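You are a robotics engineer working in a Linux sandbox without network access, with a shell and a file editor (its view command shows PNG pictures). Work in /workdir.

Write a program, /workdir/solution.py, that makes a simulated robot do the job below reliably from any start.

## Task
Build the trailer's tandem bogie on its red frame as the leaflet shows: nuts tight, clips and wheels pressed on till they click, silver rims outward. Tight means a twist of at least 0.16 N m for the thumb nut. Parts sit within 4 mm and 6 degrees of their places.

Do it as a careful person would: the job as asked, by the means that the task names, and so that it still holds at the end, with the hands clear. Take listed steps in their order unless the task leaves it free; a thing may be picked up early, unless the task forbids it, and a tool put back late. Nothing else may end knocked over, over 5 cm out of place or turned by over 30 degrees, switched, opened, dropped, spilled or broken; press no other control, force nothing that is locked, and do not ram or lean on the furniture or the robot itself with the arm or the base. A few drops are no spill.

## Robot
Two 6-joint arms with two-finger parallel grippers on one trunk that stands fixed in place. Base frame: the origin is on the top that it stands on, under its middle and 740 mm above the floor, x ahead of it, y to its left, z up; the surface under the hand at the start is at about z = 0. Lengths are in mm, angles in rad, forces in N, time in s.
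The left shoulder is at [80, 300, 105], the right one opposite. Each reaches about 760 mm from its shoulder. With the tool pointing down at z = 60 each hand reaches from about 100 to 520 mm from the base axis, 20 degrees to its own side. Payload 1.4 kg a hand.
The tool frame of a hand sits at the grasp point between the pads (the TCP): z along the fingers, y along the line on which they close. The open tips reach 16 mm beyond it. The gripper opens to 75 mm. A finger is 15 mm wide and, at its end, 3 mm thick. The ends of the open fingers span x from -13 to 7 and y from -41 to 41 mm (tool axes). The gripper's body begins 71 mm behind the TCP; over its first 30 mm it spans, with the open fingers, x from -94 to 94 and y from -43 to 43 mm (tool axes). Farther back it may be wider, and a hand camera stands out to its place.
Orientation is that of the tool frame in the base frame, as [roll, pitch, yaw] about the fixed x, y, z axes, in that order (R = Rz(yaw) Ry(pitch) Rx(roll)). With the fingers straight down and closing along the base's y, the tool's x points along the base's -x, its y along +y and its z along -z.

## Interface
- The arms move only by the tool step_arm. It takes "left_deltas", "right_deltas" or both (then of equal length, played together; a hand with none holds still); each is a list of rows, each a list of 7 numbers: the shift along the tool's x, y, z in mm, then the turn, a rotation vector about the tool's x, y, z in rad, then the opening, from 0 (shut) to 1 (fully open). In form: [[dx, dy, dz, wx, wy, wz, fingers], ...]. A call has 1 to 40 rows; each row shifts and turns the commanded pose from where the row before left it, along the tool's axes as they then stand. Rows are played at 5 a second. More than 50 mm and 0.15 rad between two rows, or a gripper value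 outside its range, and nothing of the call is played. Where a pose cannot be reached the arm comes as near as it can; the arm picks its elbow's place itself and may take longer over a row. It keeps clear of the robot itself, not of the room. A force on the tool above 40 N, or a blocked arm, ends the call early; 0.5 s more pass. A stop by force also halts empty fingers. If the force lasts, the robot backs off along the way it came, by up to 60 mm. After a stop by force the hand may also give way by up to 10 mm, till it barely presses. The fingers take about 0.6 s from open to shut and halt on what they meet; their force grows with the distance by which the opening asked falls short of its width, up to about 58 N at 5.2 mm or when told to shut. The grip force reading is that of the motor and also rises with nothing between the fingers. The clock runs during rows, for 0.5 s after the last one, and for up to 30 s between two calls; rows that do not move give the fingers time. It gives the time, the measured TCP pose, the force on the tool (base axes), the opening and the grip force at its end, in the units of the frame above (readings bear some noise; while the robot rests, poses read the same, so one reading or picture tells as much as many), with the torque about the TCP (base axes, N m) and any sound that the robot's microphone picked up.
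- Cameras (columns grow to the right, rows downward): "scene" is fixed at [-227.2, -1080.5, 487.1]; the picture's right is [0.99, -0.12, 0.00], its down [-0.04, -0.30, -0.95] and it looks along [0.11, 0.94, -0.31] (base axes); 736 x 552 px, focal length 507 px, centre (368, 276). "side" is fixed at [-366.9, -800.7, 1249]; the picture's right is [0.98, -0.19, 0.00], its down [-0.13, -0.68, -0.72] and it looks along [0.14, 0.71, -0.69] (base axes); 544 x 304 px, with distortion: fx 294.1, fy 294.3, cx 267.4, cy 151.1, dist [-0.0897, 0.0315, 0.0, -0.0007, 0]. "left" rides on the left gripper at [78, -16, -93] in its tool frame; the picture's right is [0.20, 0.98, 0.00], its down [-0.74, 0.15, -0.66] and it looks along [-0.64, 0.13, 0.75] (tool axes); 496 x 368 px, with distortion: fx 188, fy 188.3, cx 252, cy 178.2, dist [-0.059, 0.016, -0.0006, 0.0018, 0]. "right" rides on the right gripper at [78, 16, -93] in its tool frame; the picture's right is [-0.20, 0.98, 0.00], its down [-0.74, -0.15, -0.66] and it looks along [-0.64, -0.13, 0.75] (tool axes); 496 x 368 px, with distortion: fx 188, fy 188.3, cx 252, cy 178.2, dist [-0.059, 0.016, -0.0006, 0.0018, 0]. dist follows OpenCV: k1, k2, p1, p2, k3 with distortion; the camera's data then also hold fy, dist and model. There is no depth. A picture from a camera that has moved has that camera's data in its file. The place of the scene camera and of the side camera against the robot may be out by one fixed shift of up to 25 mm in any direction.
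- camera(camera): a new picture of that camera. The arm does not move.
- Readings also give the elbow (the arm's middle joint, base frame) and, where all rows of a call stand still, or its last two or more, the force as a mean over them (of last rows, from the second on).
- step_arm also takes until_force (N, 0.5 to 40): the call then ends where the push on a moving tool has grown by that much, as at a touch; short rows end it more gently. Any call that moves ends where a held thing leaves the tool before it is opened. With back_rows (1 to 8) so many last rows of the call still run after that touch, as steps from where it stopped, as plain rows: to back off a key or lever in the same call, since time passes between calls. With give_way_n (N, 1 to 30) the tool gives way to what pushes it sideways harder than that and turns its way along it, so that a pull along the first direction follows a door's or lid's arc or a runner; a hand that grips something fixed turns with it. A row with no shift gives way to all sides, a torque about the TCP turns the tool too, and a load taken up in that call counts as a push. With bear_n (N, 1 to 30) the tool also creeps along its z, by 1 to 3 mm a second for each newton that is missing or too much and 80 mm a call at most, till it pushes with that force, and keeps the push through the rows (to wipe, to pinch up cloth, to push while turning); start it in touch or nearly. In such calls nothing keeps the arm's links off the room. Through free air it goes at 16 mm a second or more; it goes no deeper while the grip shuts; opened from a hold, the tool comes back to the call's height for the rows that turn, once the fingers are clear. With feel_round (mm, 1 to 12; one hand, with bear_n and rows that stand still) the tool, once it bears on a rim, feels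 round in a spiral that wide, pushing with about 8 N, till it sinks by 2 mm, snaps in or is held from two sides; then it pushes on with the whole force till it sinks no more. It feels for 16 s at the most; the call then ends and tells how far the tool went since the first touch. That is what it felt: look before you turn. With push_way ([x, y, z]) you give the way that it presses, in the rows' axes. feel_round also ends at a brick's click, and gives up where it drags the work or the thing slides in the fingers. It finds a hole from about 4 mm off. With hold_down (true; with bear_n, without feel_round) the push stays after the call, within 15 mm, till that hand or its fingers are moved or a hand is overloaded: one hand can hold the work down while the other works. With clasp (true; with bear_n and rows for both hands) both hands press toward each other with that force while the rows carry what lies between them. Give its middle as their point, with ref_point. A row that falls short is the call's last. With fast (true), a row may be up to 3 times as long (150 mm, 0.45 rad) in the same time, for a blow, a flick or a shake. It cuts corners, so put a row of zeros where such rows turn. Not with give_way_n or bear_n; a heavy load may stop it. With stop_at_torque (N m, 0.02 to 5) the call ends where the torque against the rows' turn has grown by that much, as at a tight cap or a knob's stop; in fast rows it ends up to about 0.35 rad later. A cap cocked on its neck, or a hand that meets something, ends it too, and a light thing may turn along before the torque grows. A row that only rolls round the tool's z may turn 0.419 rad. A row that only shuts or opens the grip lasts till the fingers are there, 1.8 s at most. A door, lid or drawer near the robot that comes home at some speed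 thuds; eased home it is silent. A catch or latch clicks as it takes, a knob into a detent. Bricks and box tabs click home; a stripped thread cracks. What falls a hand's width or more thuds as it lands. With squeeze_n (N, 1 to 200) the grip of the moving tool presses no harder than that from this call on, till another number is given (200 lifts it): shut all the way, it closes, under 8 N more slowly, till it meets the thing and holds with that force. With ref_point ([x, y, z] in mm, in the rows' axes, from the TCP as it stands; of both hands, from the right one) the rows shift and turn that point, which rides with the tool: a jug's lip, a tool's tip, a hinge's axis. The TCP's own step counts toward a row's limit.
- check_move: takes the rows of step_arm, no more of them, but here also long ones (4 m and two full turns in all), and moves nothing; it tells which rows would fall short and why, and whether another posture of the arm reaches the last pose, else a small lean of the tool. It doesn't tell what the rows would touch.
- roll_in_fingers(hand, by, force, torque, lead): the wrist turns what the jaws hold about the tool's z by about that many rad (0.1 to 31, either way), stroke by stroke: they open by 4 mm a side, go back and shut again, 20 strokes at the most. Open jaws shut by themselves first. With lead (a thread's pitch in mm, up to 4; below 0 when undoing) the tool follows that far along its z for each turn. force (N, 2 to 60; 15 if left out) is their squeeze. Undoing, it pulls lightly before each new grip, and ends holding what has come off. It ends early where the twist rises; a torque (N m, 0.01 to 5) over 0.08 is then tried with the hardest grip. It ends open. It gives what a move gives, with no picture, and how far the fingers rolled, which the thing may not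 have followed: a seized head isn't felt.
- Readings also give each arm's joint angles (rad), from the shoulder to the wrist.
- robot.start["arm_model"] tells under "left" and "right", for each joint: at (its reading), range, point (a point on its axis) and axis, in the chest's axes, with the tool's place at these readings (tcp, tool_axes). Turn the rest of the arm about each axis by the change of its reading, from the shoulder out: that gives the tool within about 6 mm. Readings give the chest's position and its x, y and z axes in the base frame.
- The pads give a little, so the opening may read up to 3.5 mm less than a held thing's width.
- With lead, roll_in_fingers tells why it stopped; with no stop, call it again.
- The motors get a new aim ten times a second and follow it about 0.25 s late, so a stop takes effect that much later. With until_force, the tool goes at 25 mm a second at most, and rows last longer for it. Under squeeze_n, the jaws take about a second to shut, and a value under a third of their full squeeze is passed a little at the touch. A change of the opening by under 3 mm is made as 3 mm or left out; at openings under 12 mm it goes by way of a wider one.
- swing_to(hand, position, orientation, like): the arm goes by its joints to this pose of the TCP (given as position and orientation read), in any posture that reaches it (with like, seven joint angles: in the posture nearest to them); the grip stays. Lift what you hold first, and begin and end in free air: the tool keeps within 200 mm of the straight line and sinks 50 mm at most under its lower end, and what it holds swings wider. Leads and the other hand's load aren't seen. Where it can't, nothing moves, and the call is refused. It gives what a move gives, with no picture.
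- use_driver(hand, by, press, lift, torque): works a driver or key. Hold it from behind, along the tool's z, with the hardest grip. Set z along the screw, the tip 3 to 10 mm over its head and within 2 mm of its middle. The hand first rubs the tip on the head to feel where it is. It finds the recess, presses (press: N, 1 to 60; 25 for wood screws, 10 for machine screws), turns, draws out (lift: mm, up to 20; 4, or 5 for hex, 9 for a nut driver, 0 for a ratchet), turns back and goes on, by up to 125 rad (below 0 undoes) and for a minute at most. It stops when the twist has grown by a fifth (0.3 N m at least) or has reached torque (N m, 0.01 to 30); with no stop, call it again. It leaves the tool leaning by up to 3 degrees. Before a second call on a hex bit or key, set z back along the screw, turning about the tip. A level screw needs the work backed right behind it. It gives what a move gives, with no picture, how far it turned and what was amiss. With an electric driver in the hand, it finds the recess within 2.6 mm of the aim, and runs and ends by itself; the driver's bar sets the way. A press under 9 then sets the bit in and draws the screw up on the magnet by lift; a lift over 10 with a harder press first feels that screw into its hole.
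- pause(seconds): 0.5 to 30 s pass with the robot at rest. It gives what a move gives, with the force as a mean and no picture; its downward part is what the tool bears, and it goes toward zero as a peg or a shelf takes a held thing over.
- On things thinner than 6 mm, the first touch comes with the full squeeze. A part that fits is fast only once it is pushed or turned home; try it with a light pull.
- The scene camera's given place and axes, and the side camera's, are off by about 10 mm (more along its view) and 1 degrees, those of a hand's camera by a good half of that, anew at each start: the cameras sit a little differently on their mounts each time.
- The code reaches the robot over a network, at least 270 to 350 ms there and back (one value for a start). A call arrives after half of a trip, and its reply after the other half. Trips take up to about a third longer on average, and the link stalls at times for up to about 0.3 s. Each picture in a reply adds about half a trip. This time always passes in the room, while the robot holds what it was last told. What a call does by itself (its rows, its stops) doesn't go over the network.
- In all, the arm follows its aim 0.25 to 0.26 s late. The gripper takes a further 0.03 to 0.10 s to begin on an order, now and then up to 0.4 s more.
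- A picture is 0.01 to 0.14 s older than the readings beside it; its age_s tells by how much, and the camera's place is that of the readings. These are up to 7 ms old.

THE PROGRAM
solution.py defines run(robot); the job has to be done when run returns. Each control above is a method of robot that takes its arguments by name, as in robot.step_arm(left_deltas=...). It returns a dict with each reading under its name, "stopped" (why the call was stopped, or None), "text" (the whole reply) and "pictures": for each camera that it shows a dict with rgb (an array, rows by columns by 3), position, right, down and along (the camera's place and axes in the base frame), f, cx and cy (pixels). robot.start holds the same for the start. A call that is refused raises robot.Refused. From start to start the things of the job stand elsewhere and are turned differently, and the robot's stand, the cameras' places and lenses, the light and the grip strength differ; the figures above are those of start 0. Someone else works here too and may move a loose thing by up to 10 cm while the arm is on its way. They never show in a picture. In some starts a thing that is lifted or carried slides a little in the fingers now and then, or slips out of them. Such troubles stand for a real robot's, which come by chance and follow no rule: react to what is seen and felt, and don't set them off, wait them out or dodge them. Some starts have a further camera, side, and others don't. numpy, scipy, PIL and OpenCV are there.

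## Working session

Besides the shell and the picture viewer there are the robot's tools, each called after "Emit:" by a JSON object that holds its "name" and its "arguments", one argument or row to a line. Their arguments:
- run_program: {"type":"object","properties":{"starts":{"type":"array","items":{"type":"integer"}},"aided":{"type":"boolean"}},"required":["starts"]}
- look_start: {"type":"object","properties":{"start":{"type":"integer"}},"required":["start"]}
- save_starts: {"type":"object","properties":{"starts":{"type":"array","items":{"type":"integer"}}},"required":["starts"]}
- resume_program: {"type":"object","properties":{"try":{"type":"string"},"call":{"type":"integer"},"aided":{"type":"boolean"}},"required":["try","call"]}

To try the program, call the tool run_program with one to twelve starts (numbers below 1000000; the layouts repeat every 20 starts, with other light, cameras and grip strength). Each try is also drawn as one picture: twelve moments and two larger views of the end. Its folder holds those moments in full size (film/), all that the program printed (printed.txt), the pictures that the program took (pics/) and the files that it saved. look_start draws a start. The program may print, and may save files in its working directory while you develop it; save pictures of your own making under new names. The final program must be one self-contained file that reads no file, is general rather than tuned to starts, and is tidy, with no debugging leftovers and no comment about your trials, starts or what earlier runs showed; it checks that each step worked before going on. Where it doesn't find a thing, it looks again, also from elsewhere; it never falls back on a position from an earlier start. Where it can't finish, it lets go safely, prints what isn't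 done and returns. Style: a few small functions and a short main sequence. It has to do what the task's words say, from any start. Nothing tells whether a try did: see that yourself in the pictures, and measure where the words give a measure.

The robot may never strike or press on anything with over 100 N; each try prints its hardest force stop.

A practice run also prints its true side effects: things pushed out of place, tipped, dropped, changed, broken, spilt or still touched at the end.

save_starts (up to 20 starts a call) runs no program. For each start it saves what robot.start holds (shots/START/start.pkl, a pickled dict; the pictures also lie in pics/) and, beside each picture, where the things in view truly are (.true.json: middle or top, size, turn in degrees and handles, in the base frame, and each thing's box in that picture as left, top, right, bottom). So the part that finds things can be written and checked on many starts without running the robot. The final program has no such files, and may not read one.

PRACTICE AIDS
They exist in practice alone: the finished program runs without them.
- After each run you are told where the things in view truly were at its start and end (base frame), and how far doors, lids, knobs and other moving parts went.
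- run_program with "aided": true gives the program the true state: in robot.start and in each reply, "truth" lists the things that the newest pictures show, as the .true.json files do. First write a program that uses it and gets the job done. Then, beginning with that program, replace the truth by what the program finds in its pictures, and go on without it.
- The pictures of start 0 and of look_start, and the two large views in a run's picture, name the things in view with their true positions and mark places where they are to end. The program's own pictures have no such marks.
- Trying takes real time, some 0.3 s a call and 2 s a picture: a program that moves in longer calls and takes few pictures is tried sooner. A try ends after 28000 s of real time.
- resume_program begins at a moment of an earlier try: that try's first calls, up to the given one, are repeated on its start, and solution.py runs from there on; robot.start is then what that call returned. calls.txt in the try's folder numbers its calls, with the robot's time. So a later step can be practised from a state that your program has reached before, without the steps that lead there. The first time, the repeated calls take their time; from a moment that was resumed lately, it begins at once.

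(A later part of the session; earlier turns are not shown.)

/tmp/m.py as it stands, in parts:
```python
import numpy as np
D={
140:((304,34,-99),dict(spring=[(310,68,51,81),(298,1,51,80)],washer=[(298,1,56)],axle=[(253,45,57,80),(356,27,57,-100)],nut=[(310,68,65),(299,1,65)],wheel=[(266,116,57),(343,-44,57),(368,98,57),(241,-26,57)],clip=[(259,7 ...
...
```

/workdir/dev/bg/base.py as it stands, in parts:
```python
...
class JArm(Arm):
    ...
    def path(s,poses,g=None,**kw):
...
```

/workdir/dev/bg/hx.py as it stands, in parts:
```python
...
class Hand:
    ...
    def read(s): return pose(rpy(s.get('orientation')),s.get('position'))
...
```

View /workdir/dev/w.png

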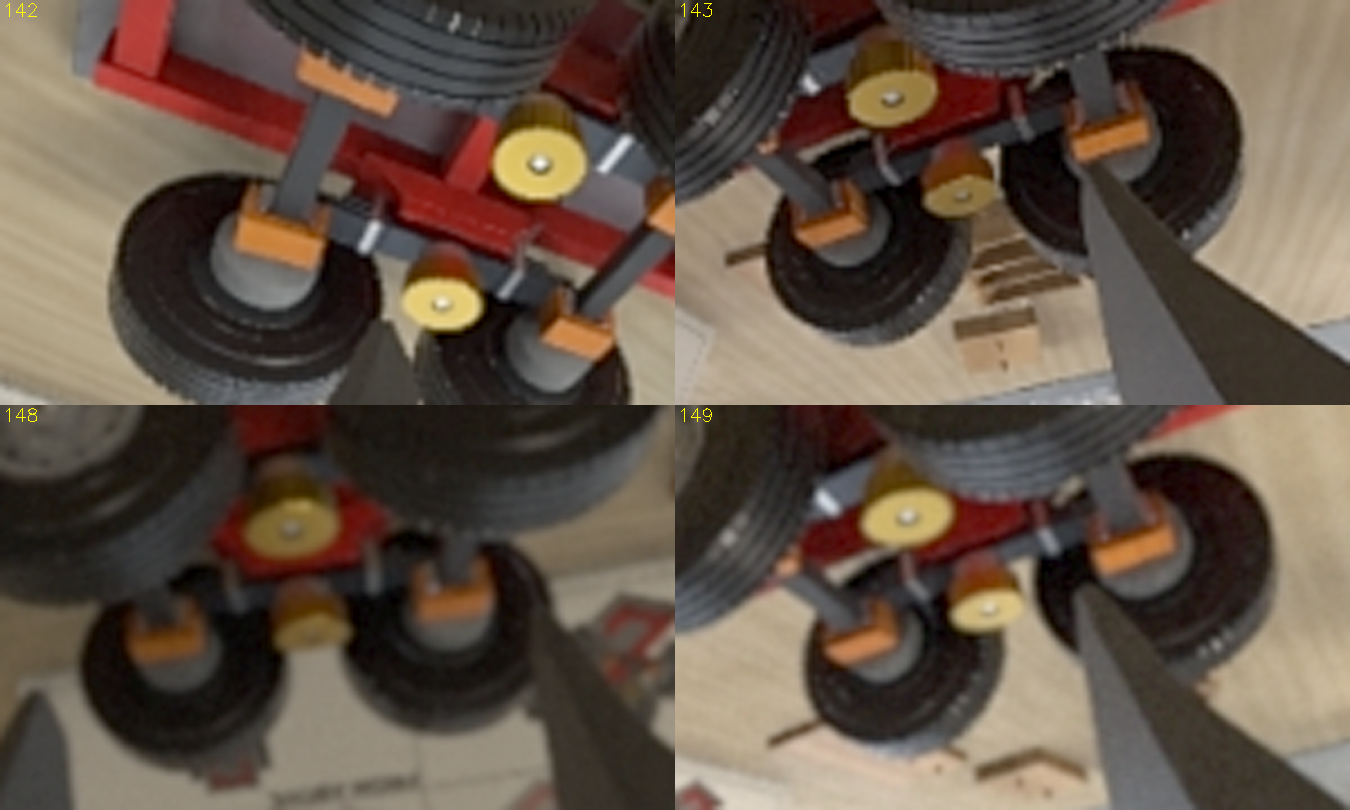

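View /workdir/dev/v.png

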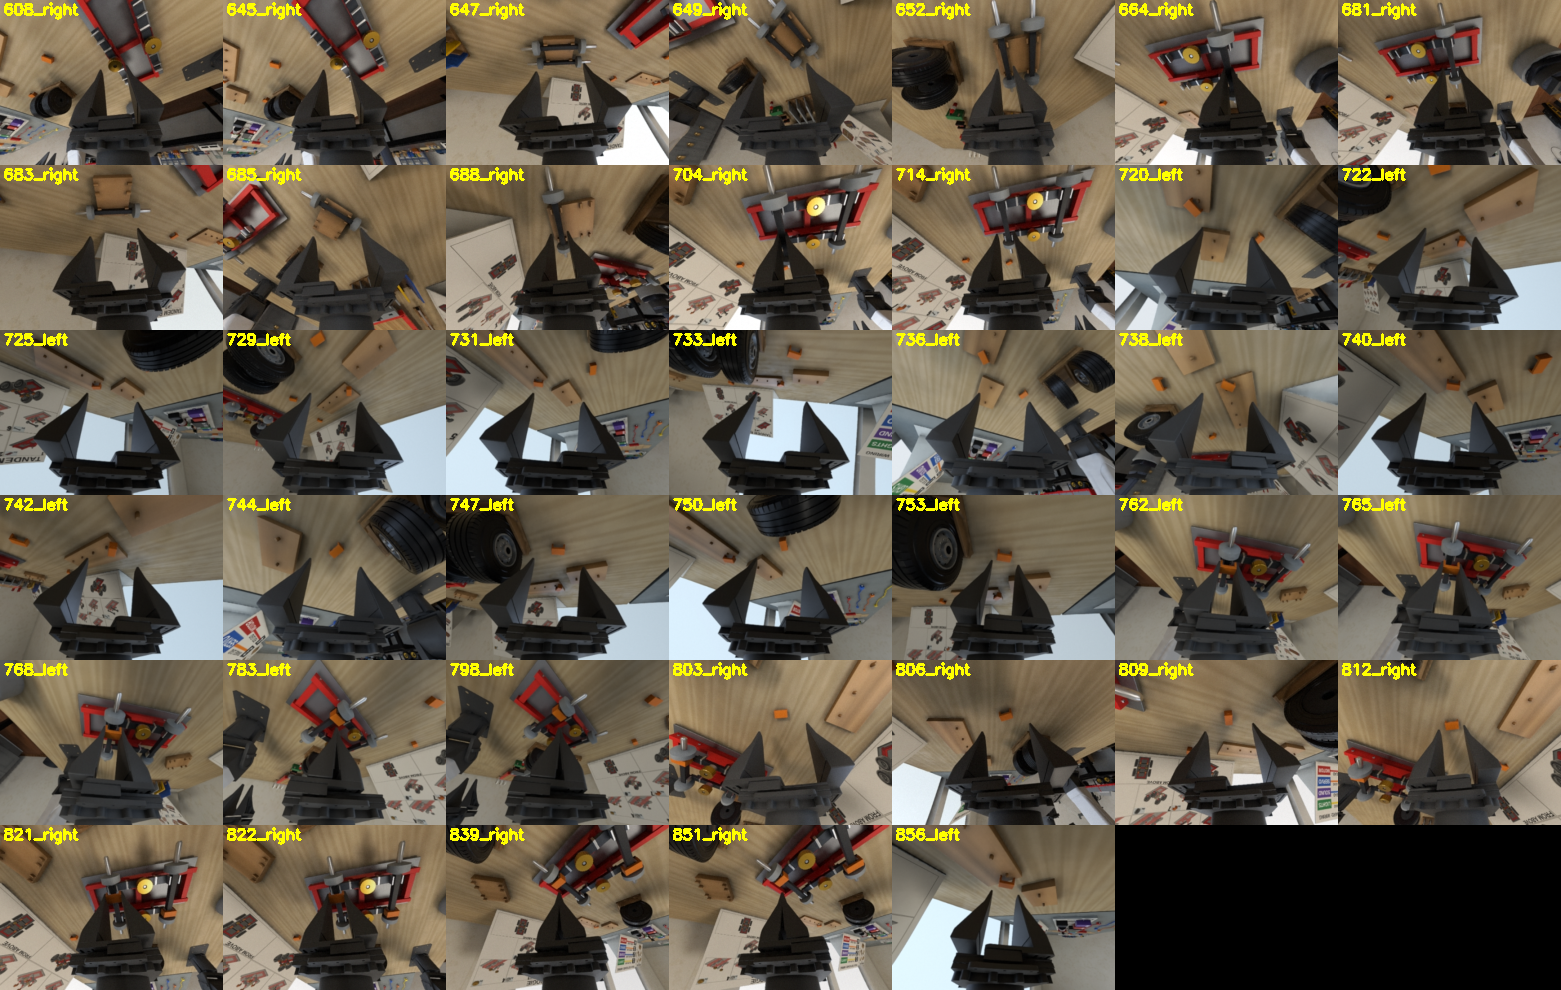

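Emit:
{"name": "run_program", "arguments": {
  "starts": [150,151,152,153,154,155,156,157,158,159]
}}

```text
start 150: the program ran to its end; ended at 2205 s after 1207 calls; force stops 0; side effects: none; picture: runs/062_start150/film.png
truly, at the start (base frame, mm): bogie frame middle [370.0, -70.0, 35.0], turned -90.0 degrees; leaf spring middle [320.0, 358.0, 7.0], turned -69.0 degrees; clamp washer middle [484.0, -214.0, 4.0], turned 31.0 degrees; leaf spring middle [270.0, 255.0, 15.0], turned 90.0 degrees; clamp washer middle [365.0, 70.0, 4.0], turned 159.0 degrees; axle middle [450.0, -401.0, 16.0], turned -144.0 degrees; axle middle [620.0, -345.0, 16.0], turned -103.0 degrees; thumb nut middle [520.0, 279.0, 6.0], turned 114.0 degrees; trailer wheel middle [223.0, 143.0, 50.0], turned -73.0 degrees; trailer wheel middle [276.0, -256.0, 50.0], turned -65.0 degrees; trailer wheel middle [240.0, 88.0, 50.0], turned -73.0 degrees; trailer wheel middle [300.0, -309.0, 50.0], turned -65.0 degrees; axle clip middle [421.0, 330.0, 7.0], turned -165.0 degrees; spring rest middle [347.0, 279.0, 12.0], turned -98.0 degrees; axle rest middle [475.0, -295.0, 13.0], turned -90.0 degrees; wheel cradle middle [288.0, -283.0, 11.0], turned -65.0 degrees
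truly, at the end (base frame, mm): bogie frame middle [370.0, -70.0, 35.0], turned -90.0 degrees; leaf spring middle [370.0, -36.0, 51.0], turned 91.0 degrees; clamp washer middle [370.0, -104.0, 56.0], turned 22.0 degrees; leaf spring middle [370.0, -104.0, 51.0], turned -90.0 degrees; clamp washer middle [370.0, -37.0, 56.0], turned 130.0 degrees; axle middle [318.0, -72.0, 57.0], turned -90.0 degrees; axle middle [422.0, -71.0, 57.0], turned 90.0 degrees; thumb nut middle [370.0, -104.0, 65.0], turned 37.0 degrees; thumb nut middle [370.0, -36.0, 65.0], turned 94.0 degrees; trailer wheel middle [318.0, 0.0, 57.0], turned 0.0 degrees; trailer wheel middle [422.0, -143.0, 57.0], turned 180.0 degrees; trailer wheel middle [422.0, 1.0, 57.0], turned 180.0 degrees; trailer wheel middle [318.0, -144.0, 57.0], turned 180.0 degrees; axle clip middle [422.0, -104.0, 60.0], turned -90.0 degrees; axle clip middle [422.0, -35.0, 60.0], turned -88.0 degrees; axle clip middle [318.0, -37.0, 60.0], turned 90.0 degrees
Step 33 didn't work: the hand is held up
The bogie is built.

start 151: the program ran to its end; ended at 3598 s after 1958 calls; force stops 0; side effects: none; picture: runs/062_start151/film.png
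truly, at the start (base frame, mm): bogie frame middle [462.0, 13.0, 35.0], turned -176.0 degrees; leaf spring middle [507.0, 404.0, 11.0], turned -149.0 degrees; clamp washer middle [488.0, 319.0, 14.0], turned 158.0 degrees; leaf spring middle [410.0, 313.0, 7.0], turned 28.0 degrees; axle middle [251.0, -30.0, 16.0], turned 59.0 degrees; axle middle [571.0, -269.0, 16.0], turned -81.0 degrees; thumb nut middle [349.0, 389.0, 6.0], turned -108.0 degrees; thumb nut middle [356.0, 212.0, 6.0], turned 12.0 degrees; trailer wheel middle [235.0, 216.0, 50.0], turned -90.0 degrees; trailer wheel middle [209.0, -157.0, 50.0], turned -102.0 degrees; trailer wheel middle [236.0, 158.0, 50.0], turned -90.0 degrees; trailer wheel middle [198.0, -213.0, 50.0], turned -102.0 degrees; axle clip middle [301.0, 496.0, 7.0], turned -175.0 degrees; axle clip middle [367.0, 143.0, 7.0], turned 167.0 degrees; axle clip middle [627.0, 355.0, 7.0], turned -51.0 degrees; peg board middle [480.0, 245.0, 8.0], turned -90.0 degrees
truly, at the end (base frame, mm): bogie frame middle [426.0, 12.0, 35.0], turned -178.0 degrees; leaf spring middle [392.0, 10.0, 51.0], turned -178.0 degrees; clamp washer middle [459.0, 12.0, 56.0], turned -125.0 degrees; leaf spring middle [459.0, 14.0, 51.0], turned 2.0 degrees; clamp washer middle [392.0, 11.0, 56.0], turned 8.0 degrees; axle middle [422.0, 64.0, 57.0], turned -178.0 degrees; axle middle [427.0, -40.0, 57.0], turned -178.0 degrees; thumb nut middle [460.0, 13.0, 65.0], turned -132.0 degrees; thumb nut middle [392.0, 11.0, 65.0], turned 6.0 degrees; trailer wheel middle [494.0, 67.0, 57.0], turned 92.0 degrees; trailer wheel middle [355.0, -43.0, 57.0], turned 92.0 degrees; trailer wheel middle [350.0, 61.0, 57.0], turned 92.0 degrees; trailer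 wheel middle [498.0, -37.0, 56.0], turned 92.0 degrees; axle clip middle [390.0, 62.0, 60.0], turned -179.0 degrees; axle clip middle [458.0, 66.0, 60.0], turned -178.0 degrees; axle clip middle [461.0, -38.0, 60.0], turned -177.0 degrees
Step 11 didn't work: the fingers met something
Step 12 didn't work: the fingers met something
Step 13 didn't work: the frame may have moved
Step 34 didn't work: the clip has moved
Step 37 didn't work: the clip isn't fast
Step 47 didn't work: no room to put the wheel on
Step 48 didn't work: the hand is held up
Step 49 didn't work: the frame may have moved
Step 53 didn't work: the clip isn't fast
Step 54 didn't work: no room to put the clip on
Step 55 didn't work: no room to put the clip on
Step 56 didn't work: the clip holds
Step 57 didn't work: the clip isn't fast
The bogie is built.

start 152: the program ran to its end; ended at 2407 s after 1250 calls; force stops 0; side effects: none; picture: runs/062_start152/film.png
truly, at the start (base frame, mm): bogie frame middle [370.0, -70.0, 35.0], turned -90.0 degrees; leaf spring middle [453.0, 402.0, 11.0], turned -90.0 degrees; clamp washer middle [437.0, 30.0, 4.0], turned 179.0 degrees; leaf spring middle [357.0, 306.0, 15.0], turned -28.0 degrees; axle middle [477.0, -194.0, 16.0], turned 178.0 degrees; axle middle [293.0, -183.0, 16.0], turned -164.0 degrees; thumb nut middle [534.0, -14.0, 6.0], turned 143.0 degrees; trailer wheel middle [216.0, 191.0, 50.0], turned -105.0 degrees; trailer wheel middle [206.0, -274.0, 50.0], turned -59.0 degrees; trailer wheel middle [201.0, 135.0, 50.0], turned -105.0 degrees; trailer wheel middle [236.0, -323.0, 50.0], turned -59.0 degrees; axle clip middle [540.0, 142.0, 7.0], turned -34.0 degrees; axle clip middle [472.0, 138.0, 17.0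], turned 13.0 degrees; spring rest middle [418.0, 323.0, 12.0], turned -83.0 degrees; axle rest middle [475.0, -295.0, 13.0], turned -90.0 degrees; peg board middle [442.0, 147.0, 8.0], turned -85.0 degrees
truly, at the end (base frame, mm): bogie frame middle [370.0, -70.0, 35.0], turned -90.0 degrees; leaf spring middle [370.0, -104.0, 51.0], turned -90.0 degrees; clamp washer middle [370.0, -104.0, 56.0], turned 172.0 degrees; leaf spring middle [370.0, -36.0, 51.0], turned -90.0 degrees; clamp washer middle [369.0, -35.0, 56.0], turned -67.0 degrees; axle middle [422.0, -68.0, 57.0], turned -90.0 degrees; axle middle [318.0, -71.0, 57.0], turned -90.0 degrees; thumb nut middle [370.0, -36.0, 65.0], turned 147.0 degrees; thumb nut middle [370.0, -104.0, 65.0], turned 119.0 degrees; trailer wheel middle [318.0, 1.0, 57.0], turned 0.0 degrees; trailer wheel middle [317.0, -143.0, 57.0], turned 180.0 degrees; trailer wheel middle [422.0, 4.0, 57.0], turned 180.0 degrees; trailer wheel middle [421.0, -140.0, 57.0], turned 180.0 degrees; axle clip middle [422.0, -104.0, 60.0], turned 89.0 degrees; axle clip middle [318.0, -104.0, 60.0], turned -91.0 degrees; model fire extinguisher middle [290.0, -485.0, 22.0], turned -90.0 degrees
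Step 23 didn't work: the clip isn't where it was
The bogie is built.

start 153: the program ran to its end; ended at 2143 s after 1129 calls; force stops 0; side effects: none; picture: runs/062_start153/film.png
truly, at the start (base frame, mm): bogie frame middle [304.0, -75.0, 35.0], turned 94.0 degrees; leaf spring middle [435.0, 446.0, 11.0], turned 23.0 degrees; clamp washer middle [196.0, 283.0, 4.0], turned 12.0 degrees; leaf spring middle [354.0, 76.0, 11.0], turned -71.0 degrees; clamp washer middle [138.0, 197.0, 4.0], turned 15.0 degrees; axle middle [405.0, -271.0, 23.0], turned -56.0 degrees; axle middle [445.0, -245.0, 23.0], turned -56.0 degrees; thumb nut middle [507.0, 343.0, 6.0], turned -50.0 degrees; thumb nut middle [461.0, 66.0, 6.0], turned -42.0 degrees; trailer wheel middle [276.0, 271.0, 50.0], turned -86.0 degrees; trailer wheel middle [262.0, -275.0, 50.0], turned -73.0 degrees; trailer wheel middle [280.0, 213.0, 50.0], turned -86.0 degrees; trailer wheel middle [279.0, -330.0, 50.0], turned -73.0 degrees; axle clip middle [150.0, 63.0, 7.0], turned -80.0 degrees; axle clip middle [356.0, 284.0, 7.0], turned -9.0 degrees; axle clip middle [210.0, 77.0, 7.0], turned -3.0 degrees
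truly, at the end (base frame, mm): bogie frame middle [304.0, -75.0, 35.0], turned 94.0 degrees; leaf spring middle [303.0, -41.0, 51.0], turned 94.0 degrees; clamp washer middle [307.0, -110.0, 56.0], turned -2.0 degrees; leaf spring middle [307.0, -109.0, 51.0], turned -86.0 degrees; clamp washer middle [303.0, -41.0, 56.0], turned 174.0 degrees; axle middle [253.0, -81.0, 57.0], turned 94.0 degrees; axle middle [357.0, -73.0, 57.0], turned 93.0 degrees; thumb nut middle [302.0, -41.0, 65.0], turned -98.0 degrees; thumb nut middle [306.0, -109.0, 65.0], turned 28.0 degrees; trailer wheel middle [248.0, -9.0, 57.0], turned -177.0 degrees; trailer wheel middle [361.0, -145.0, 57.0], turned 4.0 degrees; trailer wheel middle [352.0, -1.0, 57.0], turned -177.0 degrees; trailer wheel middle [257.0, -153.0, 57.0], turned 5.0 degrees; axle clip middle [354.0, -37.0, 60.0], turned 94.0 degrees; axle clip middle [359.0, -105.0, 60.0], turned 93.0 degrees; axle clip middle [251.0, -45.0, 60.0], turned 93.0 degrees
Step 7 didn't work: the fingers met something
Step 8 didn't work: the fingers met something
The bogie is built.

start 154: the program ran to its end; ended at 2403 s after 1266 calls; force stops 0; side effects: none; picture: runs/062_start154/film.png
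truly, at the start (base frame, mm): bogie frame middle [198.0, -22.0, 35.0], turned 178.0 degrees; leaf spring middle [324.0, 462.0, 11.0], turned 177.0 degrees; clamp washer middle [425.0, 161.0, 8.0], turned -85.0 degrees; leaf spring middle [506.0, 360.0, 13.0], turned 82.0 degrees; axle middle [348.0, 2.0, 16.0], turned -85.0 degrees; axle middle [393.0, -308.0, 16.0], turned -36.0 degrees; thumb nut middle [246.0, 194.0, 6.0], turned 5.0 degrees; thumb nut middle [321.0, 180.0, 6.0], turned 71.0 degrees; trailer wheel middle [256.0, 312.0, 50.0], turned -117.0 degrees; trailer wheel middle [345.0, -151.0, 50.0], turned -74.0 degrees; trailer wheel middle [230.0, 260.0, 50.0], turned -117.0 degrees; trailer wheel middle [361.0, -206.0, 50.0], turned -74.0 degrees; axle clip middle [465.0, 482.0, 7.0], turned -89.0 degrees; axle clip middle [352.0, 294.0, 7.0], turned -39.0 degrees; axle clip middle [489.0, 275.0, 17.0], turned 88.0 degrees; axle clip middle [572.0, 330.0, 7.0], turned 41.0 degrees
truly, at the end (base frame, mm): bogie frame middle [198.0, -22.0, 35.0], turned 178.0 degrees; leaf spring middle [164.0, -21.0, 51.0], turned -2.0 degrees; clamp washer middle [232.0, -22.0, 56.0], turned 156.0 degrees; leaf spring middle [232.0, -22.0, 51.0], turned -2.0 degrees; axle middle [202.0, 31.0, 57.0], turned -1.0 degrees; axle middle [198.0, -74.0, 57.0], turned -2.0 degrees; thumb nut middle [232.0, -23.0, 65.0], turned -92.0 degrees; thumb nut middle [164.0, -21.0, 65.0], turned -125.0 degrees; trailer wheel middle [273.0, 29.0, 57.0], turned -91.0 degrees; trailer wheel middle [270.0, -76.0, 57.0], turned -92.0 degrees; trailer wheel middle [130.0, 32.0, 57.0], turned -91.0 degrees; trailer wheel middle [126.0, -71.0, 57.0], turned 88.0 degrees; axle clip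 middle [166.0, 31.0, 60.0], turned 178.0 degrees; axle clip middle [234.0, 30.0, 60.0], turned -3.0 degrees; axle clip middle [162.0, -73.0, 60.0], turned -3.0 degrees; model toolbox middle [285.0, -438.0, 16.0], turned -90.0 degrees
Step 32 didn't work: the fingers met something
The bogie is built.

start 155: the program ran to its end; ended at 2402 s after 1342 calls; force stops 0; side effects: none; picture: runs/062_start155/film.png
truly, at the start (base frame, mm): bogie frame middle [346.0, -66.0, 35.0], turned 93.0 degrees; leaf spring middle [261.0, 243.0, 11.0], turned -9.0 degrees; leaf spring middle [488.0, 281.0, 11.0], turned -125.0 degrees; clamp washer middle [331.0, -271.0, 4.0], turned 168.0 degrees; axle middle [385.0, -388.0, 23.0], turned -81.0 degrees; axle middle [432.0, -380.0, 23.0], turned -81.0 degrees; thumb nut middle [275.0, 369.0, 6.0], turned 34.0 degrees; thumb nut middle [472.0, 25.0, 12.0], turned -93.0 degrees; trailer wheel middle [211.0, 114.0, 50.0], turned -67.0 degrees; trailer wheel middle [276.0, -371.0, 50.0], turned -71.0 degrees; trailer wheel middle [233.0, 60.0, 50.0], turned -67.0 degrees; trailer wheel middle [294.0, -426.0, 50.0], turned -71.0 degrees; axle clip middle [340.0, 104.0, 7.0], turned -5.0 degrees; axle clip middle [405.0, 160.0, 17.0], turned -5.0 degrees; axle clip middle [368.0, -159.0, 7.0], turned 160.0 degrees; spring rest middle [408.0, 246.0, 12.0], turned -95.0 degrees
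truly, at the end (base frame, mm): bogie frame middle [346.0, -81.0, 35.0], turned 92.0 degrees; leaf spring middle [348.0, -115.0, 51.0], turned 92.0 degrees; leaf spring middle [346.0, -47.0, 51.0], turned -88.0 degrees; clamp washer middle [348.0, -115.0, 56.0], turned 151.0 degrees; axle middle [399.0, -81.0, 57.0], turned 92.0 degrees; axle middle [294.0, -84.0, 57.0], turned 92.0 degrees; thumb nut middle [345.0, -47.0, 65.0], turned 20.0 degrees; thumb nut middle [347.0, -115.0, 65.0], turned 161.0 degrees; trailer wheel middle [292.0, -12.0, 57.0], turned -178.0 degrees; trailer wheel middle [297.0, -156.0, 57.0], turned 2.0 degrees; trailer wheel middle [397.0, -9.0, 57.0], turned 2.0 degrees; trailer wheel middle [401.0, -153.0, 57.0], turned 2.0 degrees; axle clip middle [398.0, -45.0, 60.0], turned 91.0 degrees; axle clip middle [296.0, -117.0, 60.0], turned 92.0 degrees; axle clip middle [294.0, -48.0, 60.0], turned -89.0 degrees; axle clip middle [400.0, -113.0, 60.0], turned -89.0 degrees
The bogie is built.

start 156: the program ran to its end; ended at 2215 s after 1180 calls; force stops 0; side effects: none; picture: runs/062_start156/film.png
truly, at the start (base frame, mm): bogie frame middle [370.0, -20.0, 35.0], turned -90.0 degrees; leaf spring middle [556.0, 319.0, 11.0], turned 92.0 degrees; leaf spring middle [453.0, 467.0, 11.0], turned -56.0 degrees; clamp washer middle [342.0, 85.0, 4.0], turned -118.0 degrees; axle middle [305.0, -319.0, 16.0], turned -171.0 degrees; axle middle [396.0, -131.0, 16.0], turned 21.0 degrees; thumb nut middle [169.0, 219.0, 6.0], turned -25.0 degrees; thumb nut middle [505.0, 72.0, 6.0], turned -121.0 degrees; trailer wheel middle [370.0, 254.0, 50.0], turned -84.0 degrees; trailer wheel middle [271.0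, -176.0, 50.0], turned -96.0 degrees; trailer wheel middle [375.0, 196.0, 50.0], turned -84.0 degrees; trailer wheel middle [265.0, -234.0, 50.0], turned -96.0 degrees; axle clip middle [427.0, 84.0, 7.0], turned -89.0 degrees; axle clip middle [663.0, 338.0, 7.0], turned 14.0 degrees; axle clip middle [341.0, 320.0, 7.0], turned -178.0 degrees; spring rest middle [430.0, 350.0, 12.0], turned -90.0 degrees
truly, at the end (base frame, mm): bogie frame middle [370.0, -20.0, 35.0], turned -90.0 degrees; leaf spring middle [371.0, 14.0, 51.0], turned 90.0 degrees; clamp washer middle [370.0, 15.0, 56.0], turned -7.0 degrees; leaf spring middle [370.0, -54.0, 51.0], turned -90.0 degrees; clamp washer middle [370.0, -54.0, 56.0], turned 174.0 degrees; axle middle [422.0, -19.0, 57.0], turned -90.0 degrees; axle middle [318.0, -18.0, 57.0], turned 90.0 degrees; thumb nut middle [370.0, 14.0, 65.0], turned 68.0 degrees; thumb nut middle [370.0, -54.0, 65.0], turned -152.0 degrees; trailer wheel middle [319.0, 54.0, 57.0], turned 0.0 degrees; trailer wheel middle [318.0, -90.0, 57.0], turned 179.0 degrees; trailer wheel middle [423.0, 53.0, 57.0], turned 0.0 degrees; trailer wheel middle [422.0, -91.0, 57.0], turned 0.0 degrees; axle clip middle [318.0, -53.0, 60.0], turned -90.0 degrees; axle clip middle [422.0, -54.0, 60.0], turned -88.0 degrees; model toolbox middle [285.0, -488.0, 16.0], turned -90.0 degrees
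Step 7 didn't work: the washer isn't where it was
The bogie is built.

start 157: the program ran to its end; ended at 2814 s after 1428 calls; force stops 1, the hardest at 40 N; side effects: none; picture: runs/062_start157/film.png
truly, at the start (base frame, mm): bogie frame middle [387.0, -25.0, 35.0], turned 96.0 degrees; leaf spring middle [316.0, 372.0, 11.0], turned -88.0 degrees; clamp washer middle [586.0, 411.0, 4.0], turned -152.0 degrees; leaf spring middle [378.0, 443.0, 11.0], turned -116.0 degrees; axle middle [339.0, -357.0, 16.0], turned -6.0 degrees; axle middle [371.0, -133.0, 16.0], turned -171.0 degrees; thumb nut middle [402.0, 155.0, 6.0], turned 96.0 degrees; thumb nut middle [505.0, 201.0, 16.0], turned -15.0 degrees; trailer wheel middle [302.0, 234.0, 50.0], turned -83.0 degrees; trailer wheel middle [242.0, -181.0, 50.0], turned -101.0 degrees; trailer wheel middle [309.0, 176.0, 50.0], turned -83.0 degrees; trailer wheel middle [231.0, -238.0, 50.0], turned -101.0 degrees; axle clip middle [526.0, 108.0, 7.0], turned 2.0 degrees; axle clip middle [297.0, 318.0, 7.0], turned 101.0 degrees; axle clip middle [582.0, 341.0, 7.0], turned -15.0 degrees; spring rest middle [430.0, 350.0, 12.0], turned -90.0 degrees
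truly, at the end (base frame, mm): bogie frame middle [387.0, -24.0, 35.0], turned 96.0 degrees; leaf spring middle [384.0, 9.0, 51.0], turned -85.0 degrees; clamp washer middle [385.0, 10.0, 56.0], turned 178.0 degrees; leaf spring middle [391.0, -58.0, 51.0], turned -85.0 degrees; clamp washer middle [391.0, -58.0, 56.0], turned 130.0 degrees; axle middle [439.0, -21.0, 57.0], turned 95.0 degrees; axle middle [336.0, -31.0, 57.0], turned -85.0 degrees; thumb nut middle [391.0, -58.0, 65.0], turned 114.0 degrees; thumb nut middle [384.0, 10.0, 65.0], turned -63.0 degrees; trailer wheel middle [433.0, 50.0, 57.0], turned -175.0 degrees; trailer wheel middle [446.0, -93.0, 57.0], turned -175.0 degrees; trailer wheel middle [329.0, 41.0, 57.0], turned -175.0 degrees; trailer wheel middle [343.0, -103.0, 57.0], turned -175.0 degrees; axle clip middle [443.0, -54.0, 60.0], turned 94.0 degrees; axle clip middle [339.0, -62.0, 60.0], turned -83.0 degrees; model fire extinguisher middle [290.0, -435.0, 22.0], turned -90.0 degrees
Step 5 didn't work: the leaf spring has moved
Step 8 didn't work: the washer isn't where it was
Step 11 didn't work: the washer isn't where it was
Step 12 didn't work: the washer isn't where it was
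Step 34 didn't work: the clip isn't fast
Step 38 didn't work: the frame may have moved
Step 41 didn't work: the fingers met something
Step 46 didn't work: the frame may have moved
The bogie is built.

start 158: the program ran to its end; ended at 2102 s after 1081 calls; force stops 0; side effects: none; picture: runs/062_start158/film.png
truly, at the start (base frame, mm): bogie frame middle [273.0, -113.0, 35.0], turned 106.0 degrees; leaf spring middle [228.0, 239.0, 11.0], turned 51.0 degrees; leaf spring middle [369.0, 342.0, 23.0], turned 158.0 degrees; clamp washer middle [359.0, 24.0, 4.0], turned -166.0 degrees; axle middle [218.0, -471.0, 16.0], turned -168.0 degrees; axle middle [257.0, -238.0, 16.0], turned 174.0 degrees; thumb nut middle [351.0, 118.0, 6.0], turned 10.0 degrees; thumb nut middle [220.0, 21.0, 6.0], turned -58.0 degrees; trailer wheel middle [265.0, 144.0, 50.0], turned -90.0 degrees; trailer wheel middle [265.0, -326.0, 50.0], turned -90.0 degrees; trailer wheel middle [265.0, 86.0, 50.0], turned -90.0 degrees; trailer wheel middle [265.0, -384.0, 50.0], turned -90.0 degrees; axle clip middle [461.0, 291.0, 7.0], turned 13.0 degrees; axle clip middle [448.0, -116.0, 7.0], turned 156.0 degrees; axle clip middle [491.0, -168.0, 7.0], turned -35.0 degrees; axle clip middle [498.0, 191.0, 17.0], turned -140.0 degrees
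truly, at the end (base frame, mm): bogie frame middle [273.0, -113.0, 35.0], turned 106.0 degrees; leaf spring middle [283.0, -145.0, 51.0], turned -74.0 degrees; clamp washer middle [282.0, -145.0, 56.0], turned 32.0 degrees; leaf spring middle [263.0, -81.0, 51.0], turned -74.0 degrees; axle middle [323.0, -100.0, 57.0], turned -73.0 degrees; axle middle [223.0, -129.0, 57.0], turned -74.0 degrees; thumb nut middle [264.0, -80.0, 65.0], turned 37.0 degrees; thumb nut middle [282.0, -145.0, 65.0], turned -112.0 degrees; trailer wheel middle [302.0, -31.0, 57.0], turned -163.0 degrees; trailer wheel middle [244.0, -198.0, 57.0], turned 17.0 degrees; trailer wheel middle [203.0, -60.0, 57.0], turned 17.0 degrees; trailer wheel middle [345.0, -169.0, 57.0], turned 17.0 degrees; axle clip middle [213.0, -95.0, 60.0], turned -74.0 degrees; axle clip middle [333.0, -131.0, 60.0], turned -74.0 degrees; axle clip middle [313.0, -66.0, 60.0], turned 105.0 degrees; model fire extinguisher middle [240.0, -535.0, 22.0], turned -90.0 degrees
Step 5 didn't work: the leaf spring isn't where it was
The bogie is built.

start 159: the program ran to its end; ended at 2460 s after 1313 calls; force stops 0; side effects: none; picture: runs/062_start159/film.png
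truly, at the start (base frame, mm): bogie frame middle [370.0, -77.0, 35.0], turned -89.0 degrees; leaf spring middle [349.0, 424.0, 11.0], turned -25.0 degrees; clamp washer middle [472.0, 85.0, 14.0], turned -45.0 degrees; leaf spring middle [526.0, 244.0, 13.0], turned -66.0 degrees; axle middle [354.0, -195.0, 16.0], turned 33.0 degrees; axle middle [133.0, -176.0, 16.0], turned 117.0 degrees; thumb nut middle [336.0, 48.0, 6.0], turned -164.0 degrees; thumb nut middle [394.0, 14.0, 6.0], turned -164.0 degrees; trailer wheel middle [219.0, 184.0, 50.0], turned -122.0 degrees; trailer wheel middle [353.0, -289.0, 50.0], turned -107.0 degrees; trailer wheel middle [188.0, 135.0, 50.0], turned -122.0 degrees; trailer wheel middle [336.0, -344.0, 50.0], turned -107.0 degrees; axle clip middle [391.0, 90.0, 7.0], turned -89.0 degrees; axle clip middle [571.0, 140.0, 7.0], turned -106.0 degrees; axle clip middle [440.0, 35.0, 7.0], turned -28.0 degrees; axle clip middle [317.0, 148.0, 7.0], turned 25.0 degrees
truly, at the end (base frame, mm): bogie frame middle [370.0, -77.0, 35.0], turned -89.0 degrees; leaf spring middle [369.0, -43.0, 51.0], turned -89.0 degrees; leaf spring middle [371.0, -111.0, 51.0], turned -89.0 degrees; clamp washer middle [371.0, -111.0, 56.0], turned -140.0 degrees; axle middle [422.0, -77.0, 57.0], turned 90.0 degrees; axle middle [318.0, -80.0, 57.0], turned 91.0 degrees; thumb nut middle [369.0, -43.0, 65.0], turned -134.0 degrees; thumb nut middle [370.0, -111.0, 65.0], turned -165.0 degrees; trailer wheel middle [421.0, -5.0, 57.0], turned 1.0 degrees; trailer wheel middle [319.0, -152.0, 57.0], turned 1.0 degrees; trailer wheel middle [316.0, -8.0, 57.0], turned 152.0 degrees; trailer wheel middle [423.0, -149.0, 57.0], turned -180.0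 degrees; axle clip middle [423.0, -110.0, 60.0], turned -89.0 degrees; axle clip middle [421.0, -42.0, 60.0], turned 92.0 degrees; model fire extinguisher middle [290.0, -485.0, 22.0], turned -90.0 degrees; model toolbox middle [285.0, -538.0, 16.0], turned -90.0 degrees
Step 5 didn't work: stopped in row 8 (left hand): the held thing left the tool; the commanded pose is now the measured one
Step 16 didn't work: the thumb nut isn't fast
Step 18 didn't work: the grip on the axle is wrong
Step 19 didn't work: the arm fell short
Step 23 didn't work: stopped in row 9 (right hand): the held thing left the tool; the commanded pose is now the measured one
The bogie is built.
```

```bash
cd /workdir/dev; python - <<'E'
import re
src=open('/tmp/m.py').read()
D='''D={
150:((370,-70,-90),dict(spring=[(370,-36,51,91),(370,-104,51,-90)],washer=[(370,-104,56),(370,-37,56)],axle=[(318,-72,57,-90),(422,-71,57,90)],nut=[(370,-104,65),(370,-36,65)],wheel=[(318,0,57),(422,-143,57),(422,1,57),(318,-144,57)],clip=[(422,-104,60,-90),(422,-35,60,-88),(318,-37,60,90)])),
151:((426,12,-178),dict(spring=[(392,10,51,-178),(459,14,51,2)],washer=[(459,12,56),(392,11,56)],axle=[(422,64,57,-178),(427,-40,57,-178)],nut=[(460,13,65),(392,11,65)],wheel=[(494,67,57),(355,-43,57),(350,61,57),(498,-37,56)],clip=[(390,62,60,-179),(458,66,60,-178),(461,-38,60,-177)])),
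152:((370,-70,-90),dict(spring=[(370,-104,51,-90),(370,-36,51,-90)],washer=[(370,-104,56),(369,-35,56)],axle=[(422,-68,57,-90),(318,-71,57,-90)],nut=[(370,-36,65),(370,-104,65)],wheel=[(318,1,57),(317,-143,57),(422,4,57),(421,-140,57)],clip=[(422,-104,60,89),(318,-104,60,-91)])),
153:((304,-75,94),dict(spring=[(303,-41,51,94),(307,-109,51,-86)],washer=[(307,-110,56),(303,-41,56)],axle=[(253,-81,57,94),(357,-73,57,93)],nut=[(302,-41,65),(306,-109,65)],wheel=[(248,-9,57),(361,-145,57),(352,-1,57),(257,-153,57)],clip=[(354,-37,60,94),(359,-105,60,93),(251,-45,60,93)])),
154:((198,-22,178),dict(spring=[(164,-21,51,-2),(232,-22,51,-2)],washer=[(232,-22,56)],axle=[(202,31,57,-1),(198,-74,57,-2)],nut=[(232,-23,65),(164,-21,65)],wheel=[(273,29,57),(270,-76,57),(130,32,57),(126,-71,57)],clip=[(166,31,60,178),(234,30,60,-3),(162,-73,60,-3)])),
155:((346,-81,92),dict(spring=[(348,-115,51,92),(346,-47,51,-88)],washer=[(348,-115,56)],axle=[(399,-81,57,92),(294,-84,57,92)],nut=[(345,-47,65),(347,-115,65)],wheel=[(292,-12,57),(297,-156,57),(397,-9,57),(401,-153,57)],clip=[(398,-45,60,91),(296,-117,60,92),(294,-48,60,-89),(400,-113,60,-89)])),
156:((370,-20,-90),dict(spring=[(371,14,51,90),(370,-54,51,-90)],washer=[(370,15,56),(370,-54,56)],axle=[(422,-19,57,-90),(318,-18,57,90)],nut=[(370,14,65),(370,-54,65)],wheel=[(319,54,57),(318,-90,57),(423,53,57),(422,-91,57)],clip=[(318,-53,60,-90),(422,-54,60,-88)])),
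157:((387,-24,96),dict(spring=[(384,9,51,-85),(391,-58,51,-85)],washer=[(385,10,56),(391,-58,56)],axle=[(439,-21,57,95),(336,-31,57,-85)],nut=[(391,-58,65),(384,10,65)],wheel=[(433,50,57),(446,-93,57),(329,41,57),(343,-103,57)],clip=[(443,-54,60,94),(339,-62,60,-83)])),
158:((273,-113,106),dict(spring=[(283,-145,51,-74),(263,-81,51,-74)],washer=[(282,-145,56)],axle=[(323,-100,57,-73),(223,-129,57,-74)],nut=[(264,-80,65),(282,-145,65)],wheel=[(302,-31,57),(244,-198,57),(203,-60,57),(345,-169,57)],clip=[(213,-95,60,-74),(333,-131,60,-74),(313,-66,60,105)])),
159:((370,-77,-89),dict(spring=[(369,-43,51,-89),(371,-111,51,-89)],washer=[(371,-111,56)],axle=[(422,-77,57,90),(318,-80,57,91)],nut=[(369,-43,65),(370,-111,65)],wheel=[(421,-5,57),(319,-152,57),(316,-8,57),(423,-149,57)],clip=[(423,-110,60,-89),(421,-42,60,92)]))}
'''
exec('import numpy as np\n'+D+src[src.index('S=dict'):])
import cv2,glob,os
for name,starts in (('v.png',range(150,155)),('w.png',range(155,160))):
    rows=[]
    for s in starts:
        fs=sorted((int(os.path.basename(f).split('_')[0]),f) for f in glob.glob(f'/workdir/runs/062_start{s}/pics/*.png'))
        ims=[]
        for k,f in fs[-3:]:
            im=cv2.imread(f)[10:200,90:420]; im=cv2.resize(im,None,fx=1.55,fy=1.55,interpolation=cv2.INTER_CUBIC)
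            im=(255*(im/255.)**.75).astype(np.uint8)
            cv2.putText(im,f'{s} {os.path.basename(f)[:-4]}',(2,16),0,.55,(0,255,255),1); ims.append(im)
        rows.append(np.hstack(ims))
    cv2.imwrite(name,np.vstack(rows))
E
```

```text
150 springx2 0.0/1°  washerx2 1.0  axlex2 2.0/0°  nutx2 0.5  wheelx4 2.0  clipx3 1.1/2°
151 springx2 1.3/0°  washerx2 1.5  axlex2 2.2/0°  nutx2 0.5  wheelx4 2.4  clipx3 1.4/1°
152 springx2 0.0/0°  washerx2 1.4  axlex2 2.0/0°  nutx2 0.5  wheelx4 2.4  clipx2 0.4/1°
153 springx2 1.4/0°  washerx2 1.4  axlex2 2.7/1°  nutx2 0.6  wheelx4 2.5  clipx3 1.7/1°
154 springx2 1.2/0°  washerx1 1.2  axlex2 2.3/1°  nutx2 0.5  wheelx4 2.3  clipx3 0.8/1°
155 springx2 1.2/0°  washerx1 0.8  axlex2 1.9/0°  nutx2 0.5  wheelx4 2.1  clipx4 1.8/1°
156 springx2 1.0/0°  washerx2 1.0  axlex2 2.0/0°  nutx2 0.5  wheelx4 2.4  clipx2 1.1/2°
157 springx2 1.0/1°  washerx2 1.6  axlex2 2.5/1°  nutx2 0.8  wheelx4 3.4  clipx2 1.7/2°
158 springx2 0.9/0°  washerx1 0.8  axlex2 1.6/1°  nutx2 0.9  wheelx4 2.2  clipx3 1.0/1°
159 springx2 0.4/0°  washerx1 0.4  axlex2 2.1/1°  nutx2 0.8  wheelx4 2.1  clipx2 0.8/1°
```

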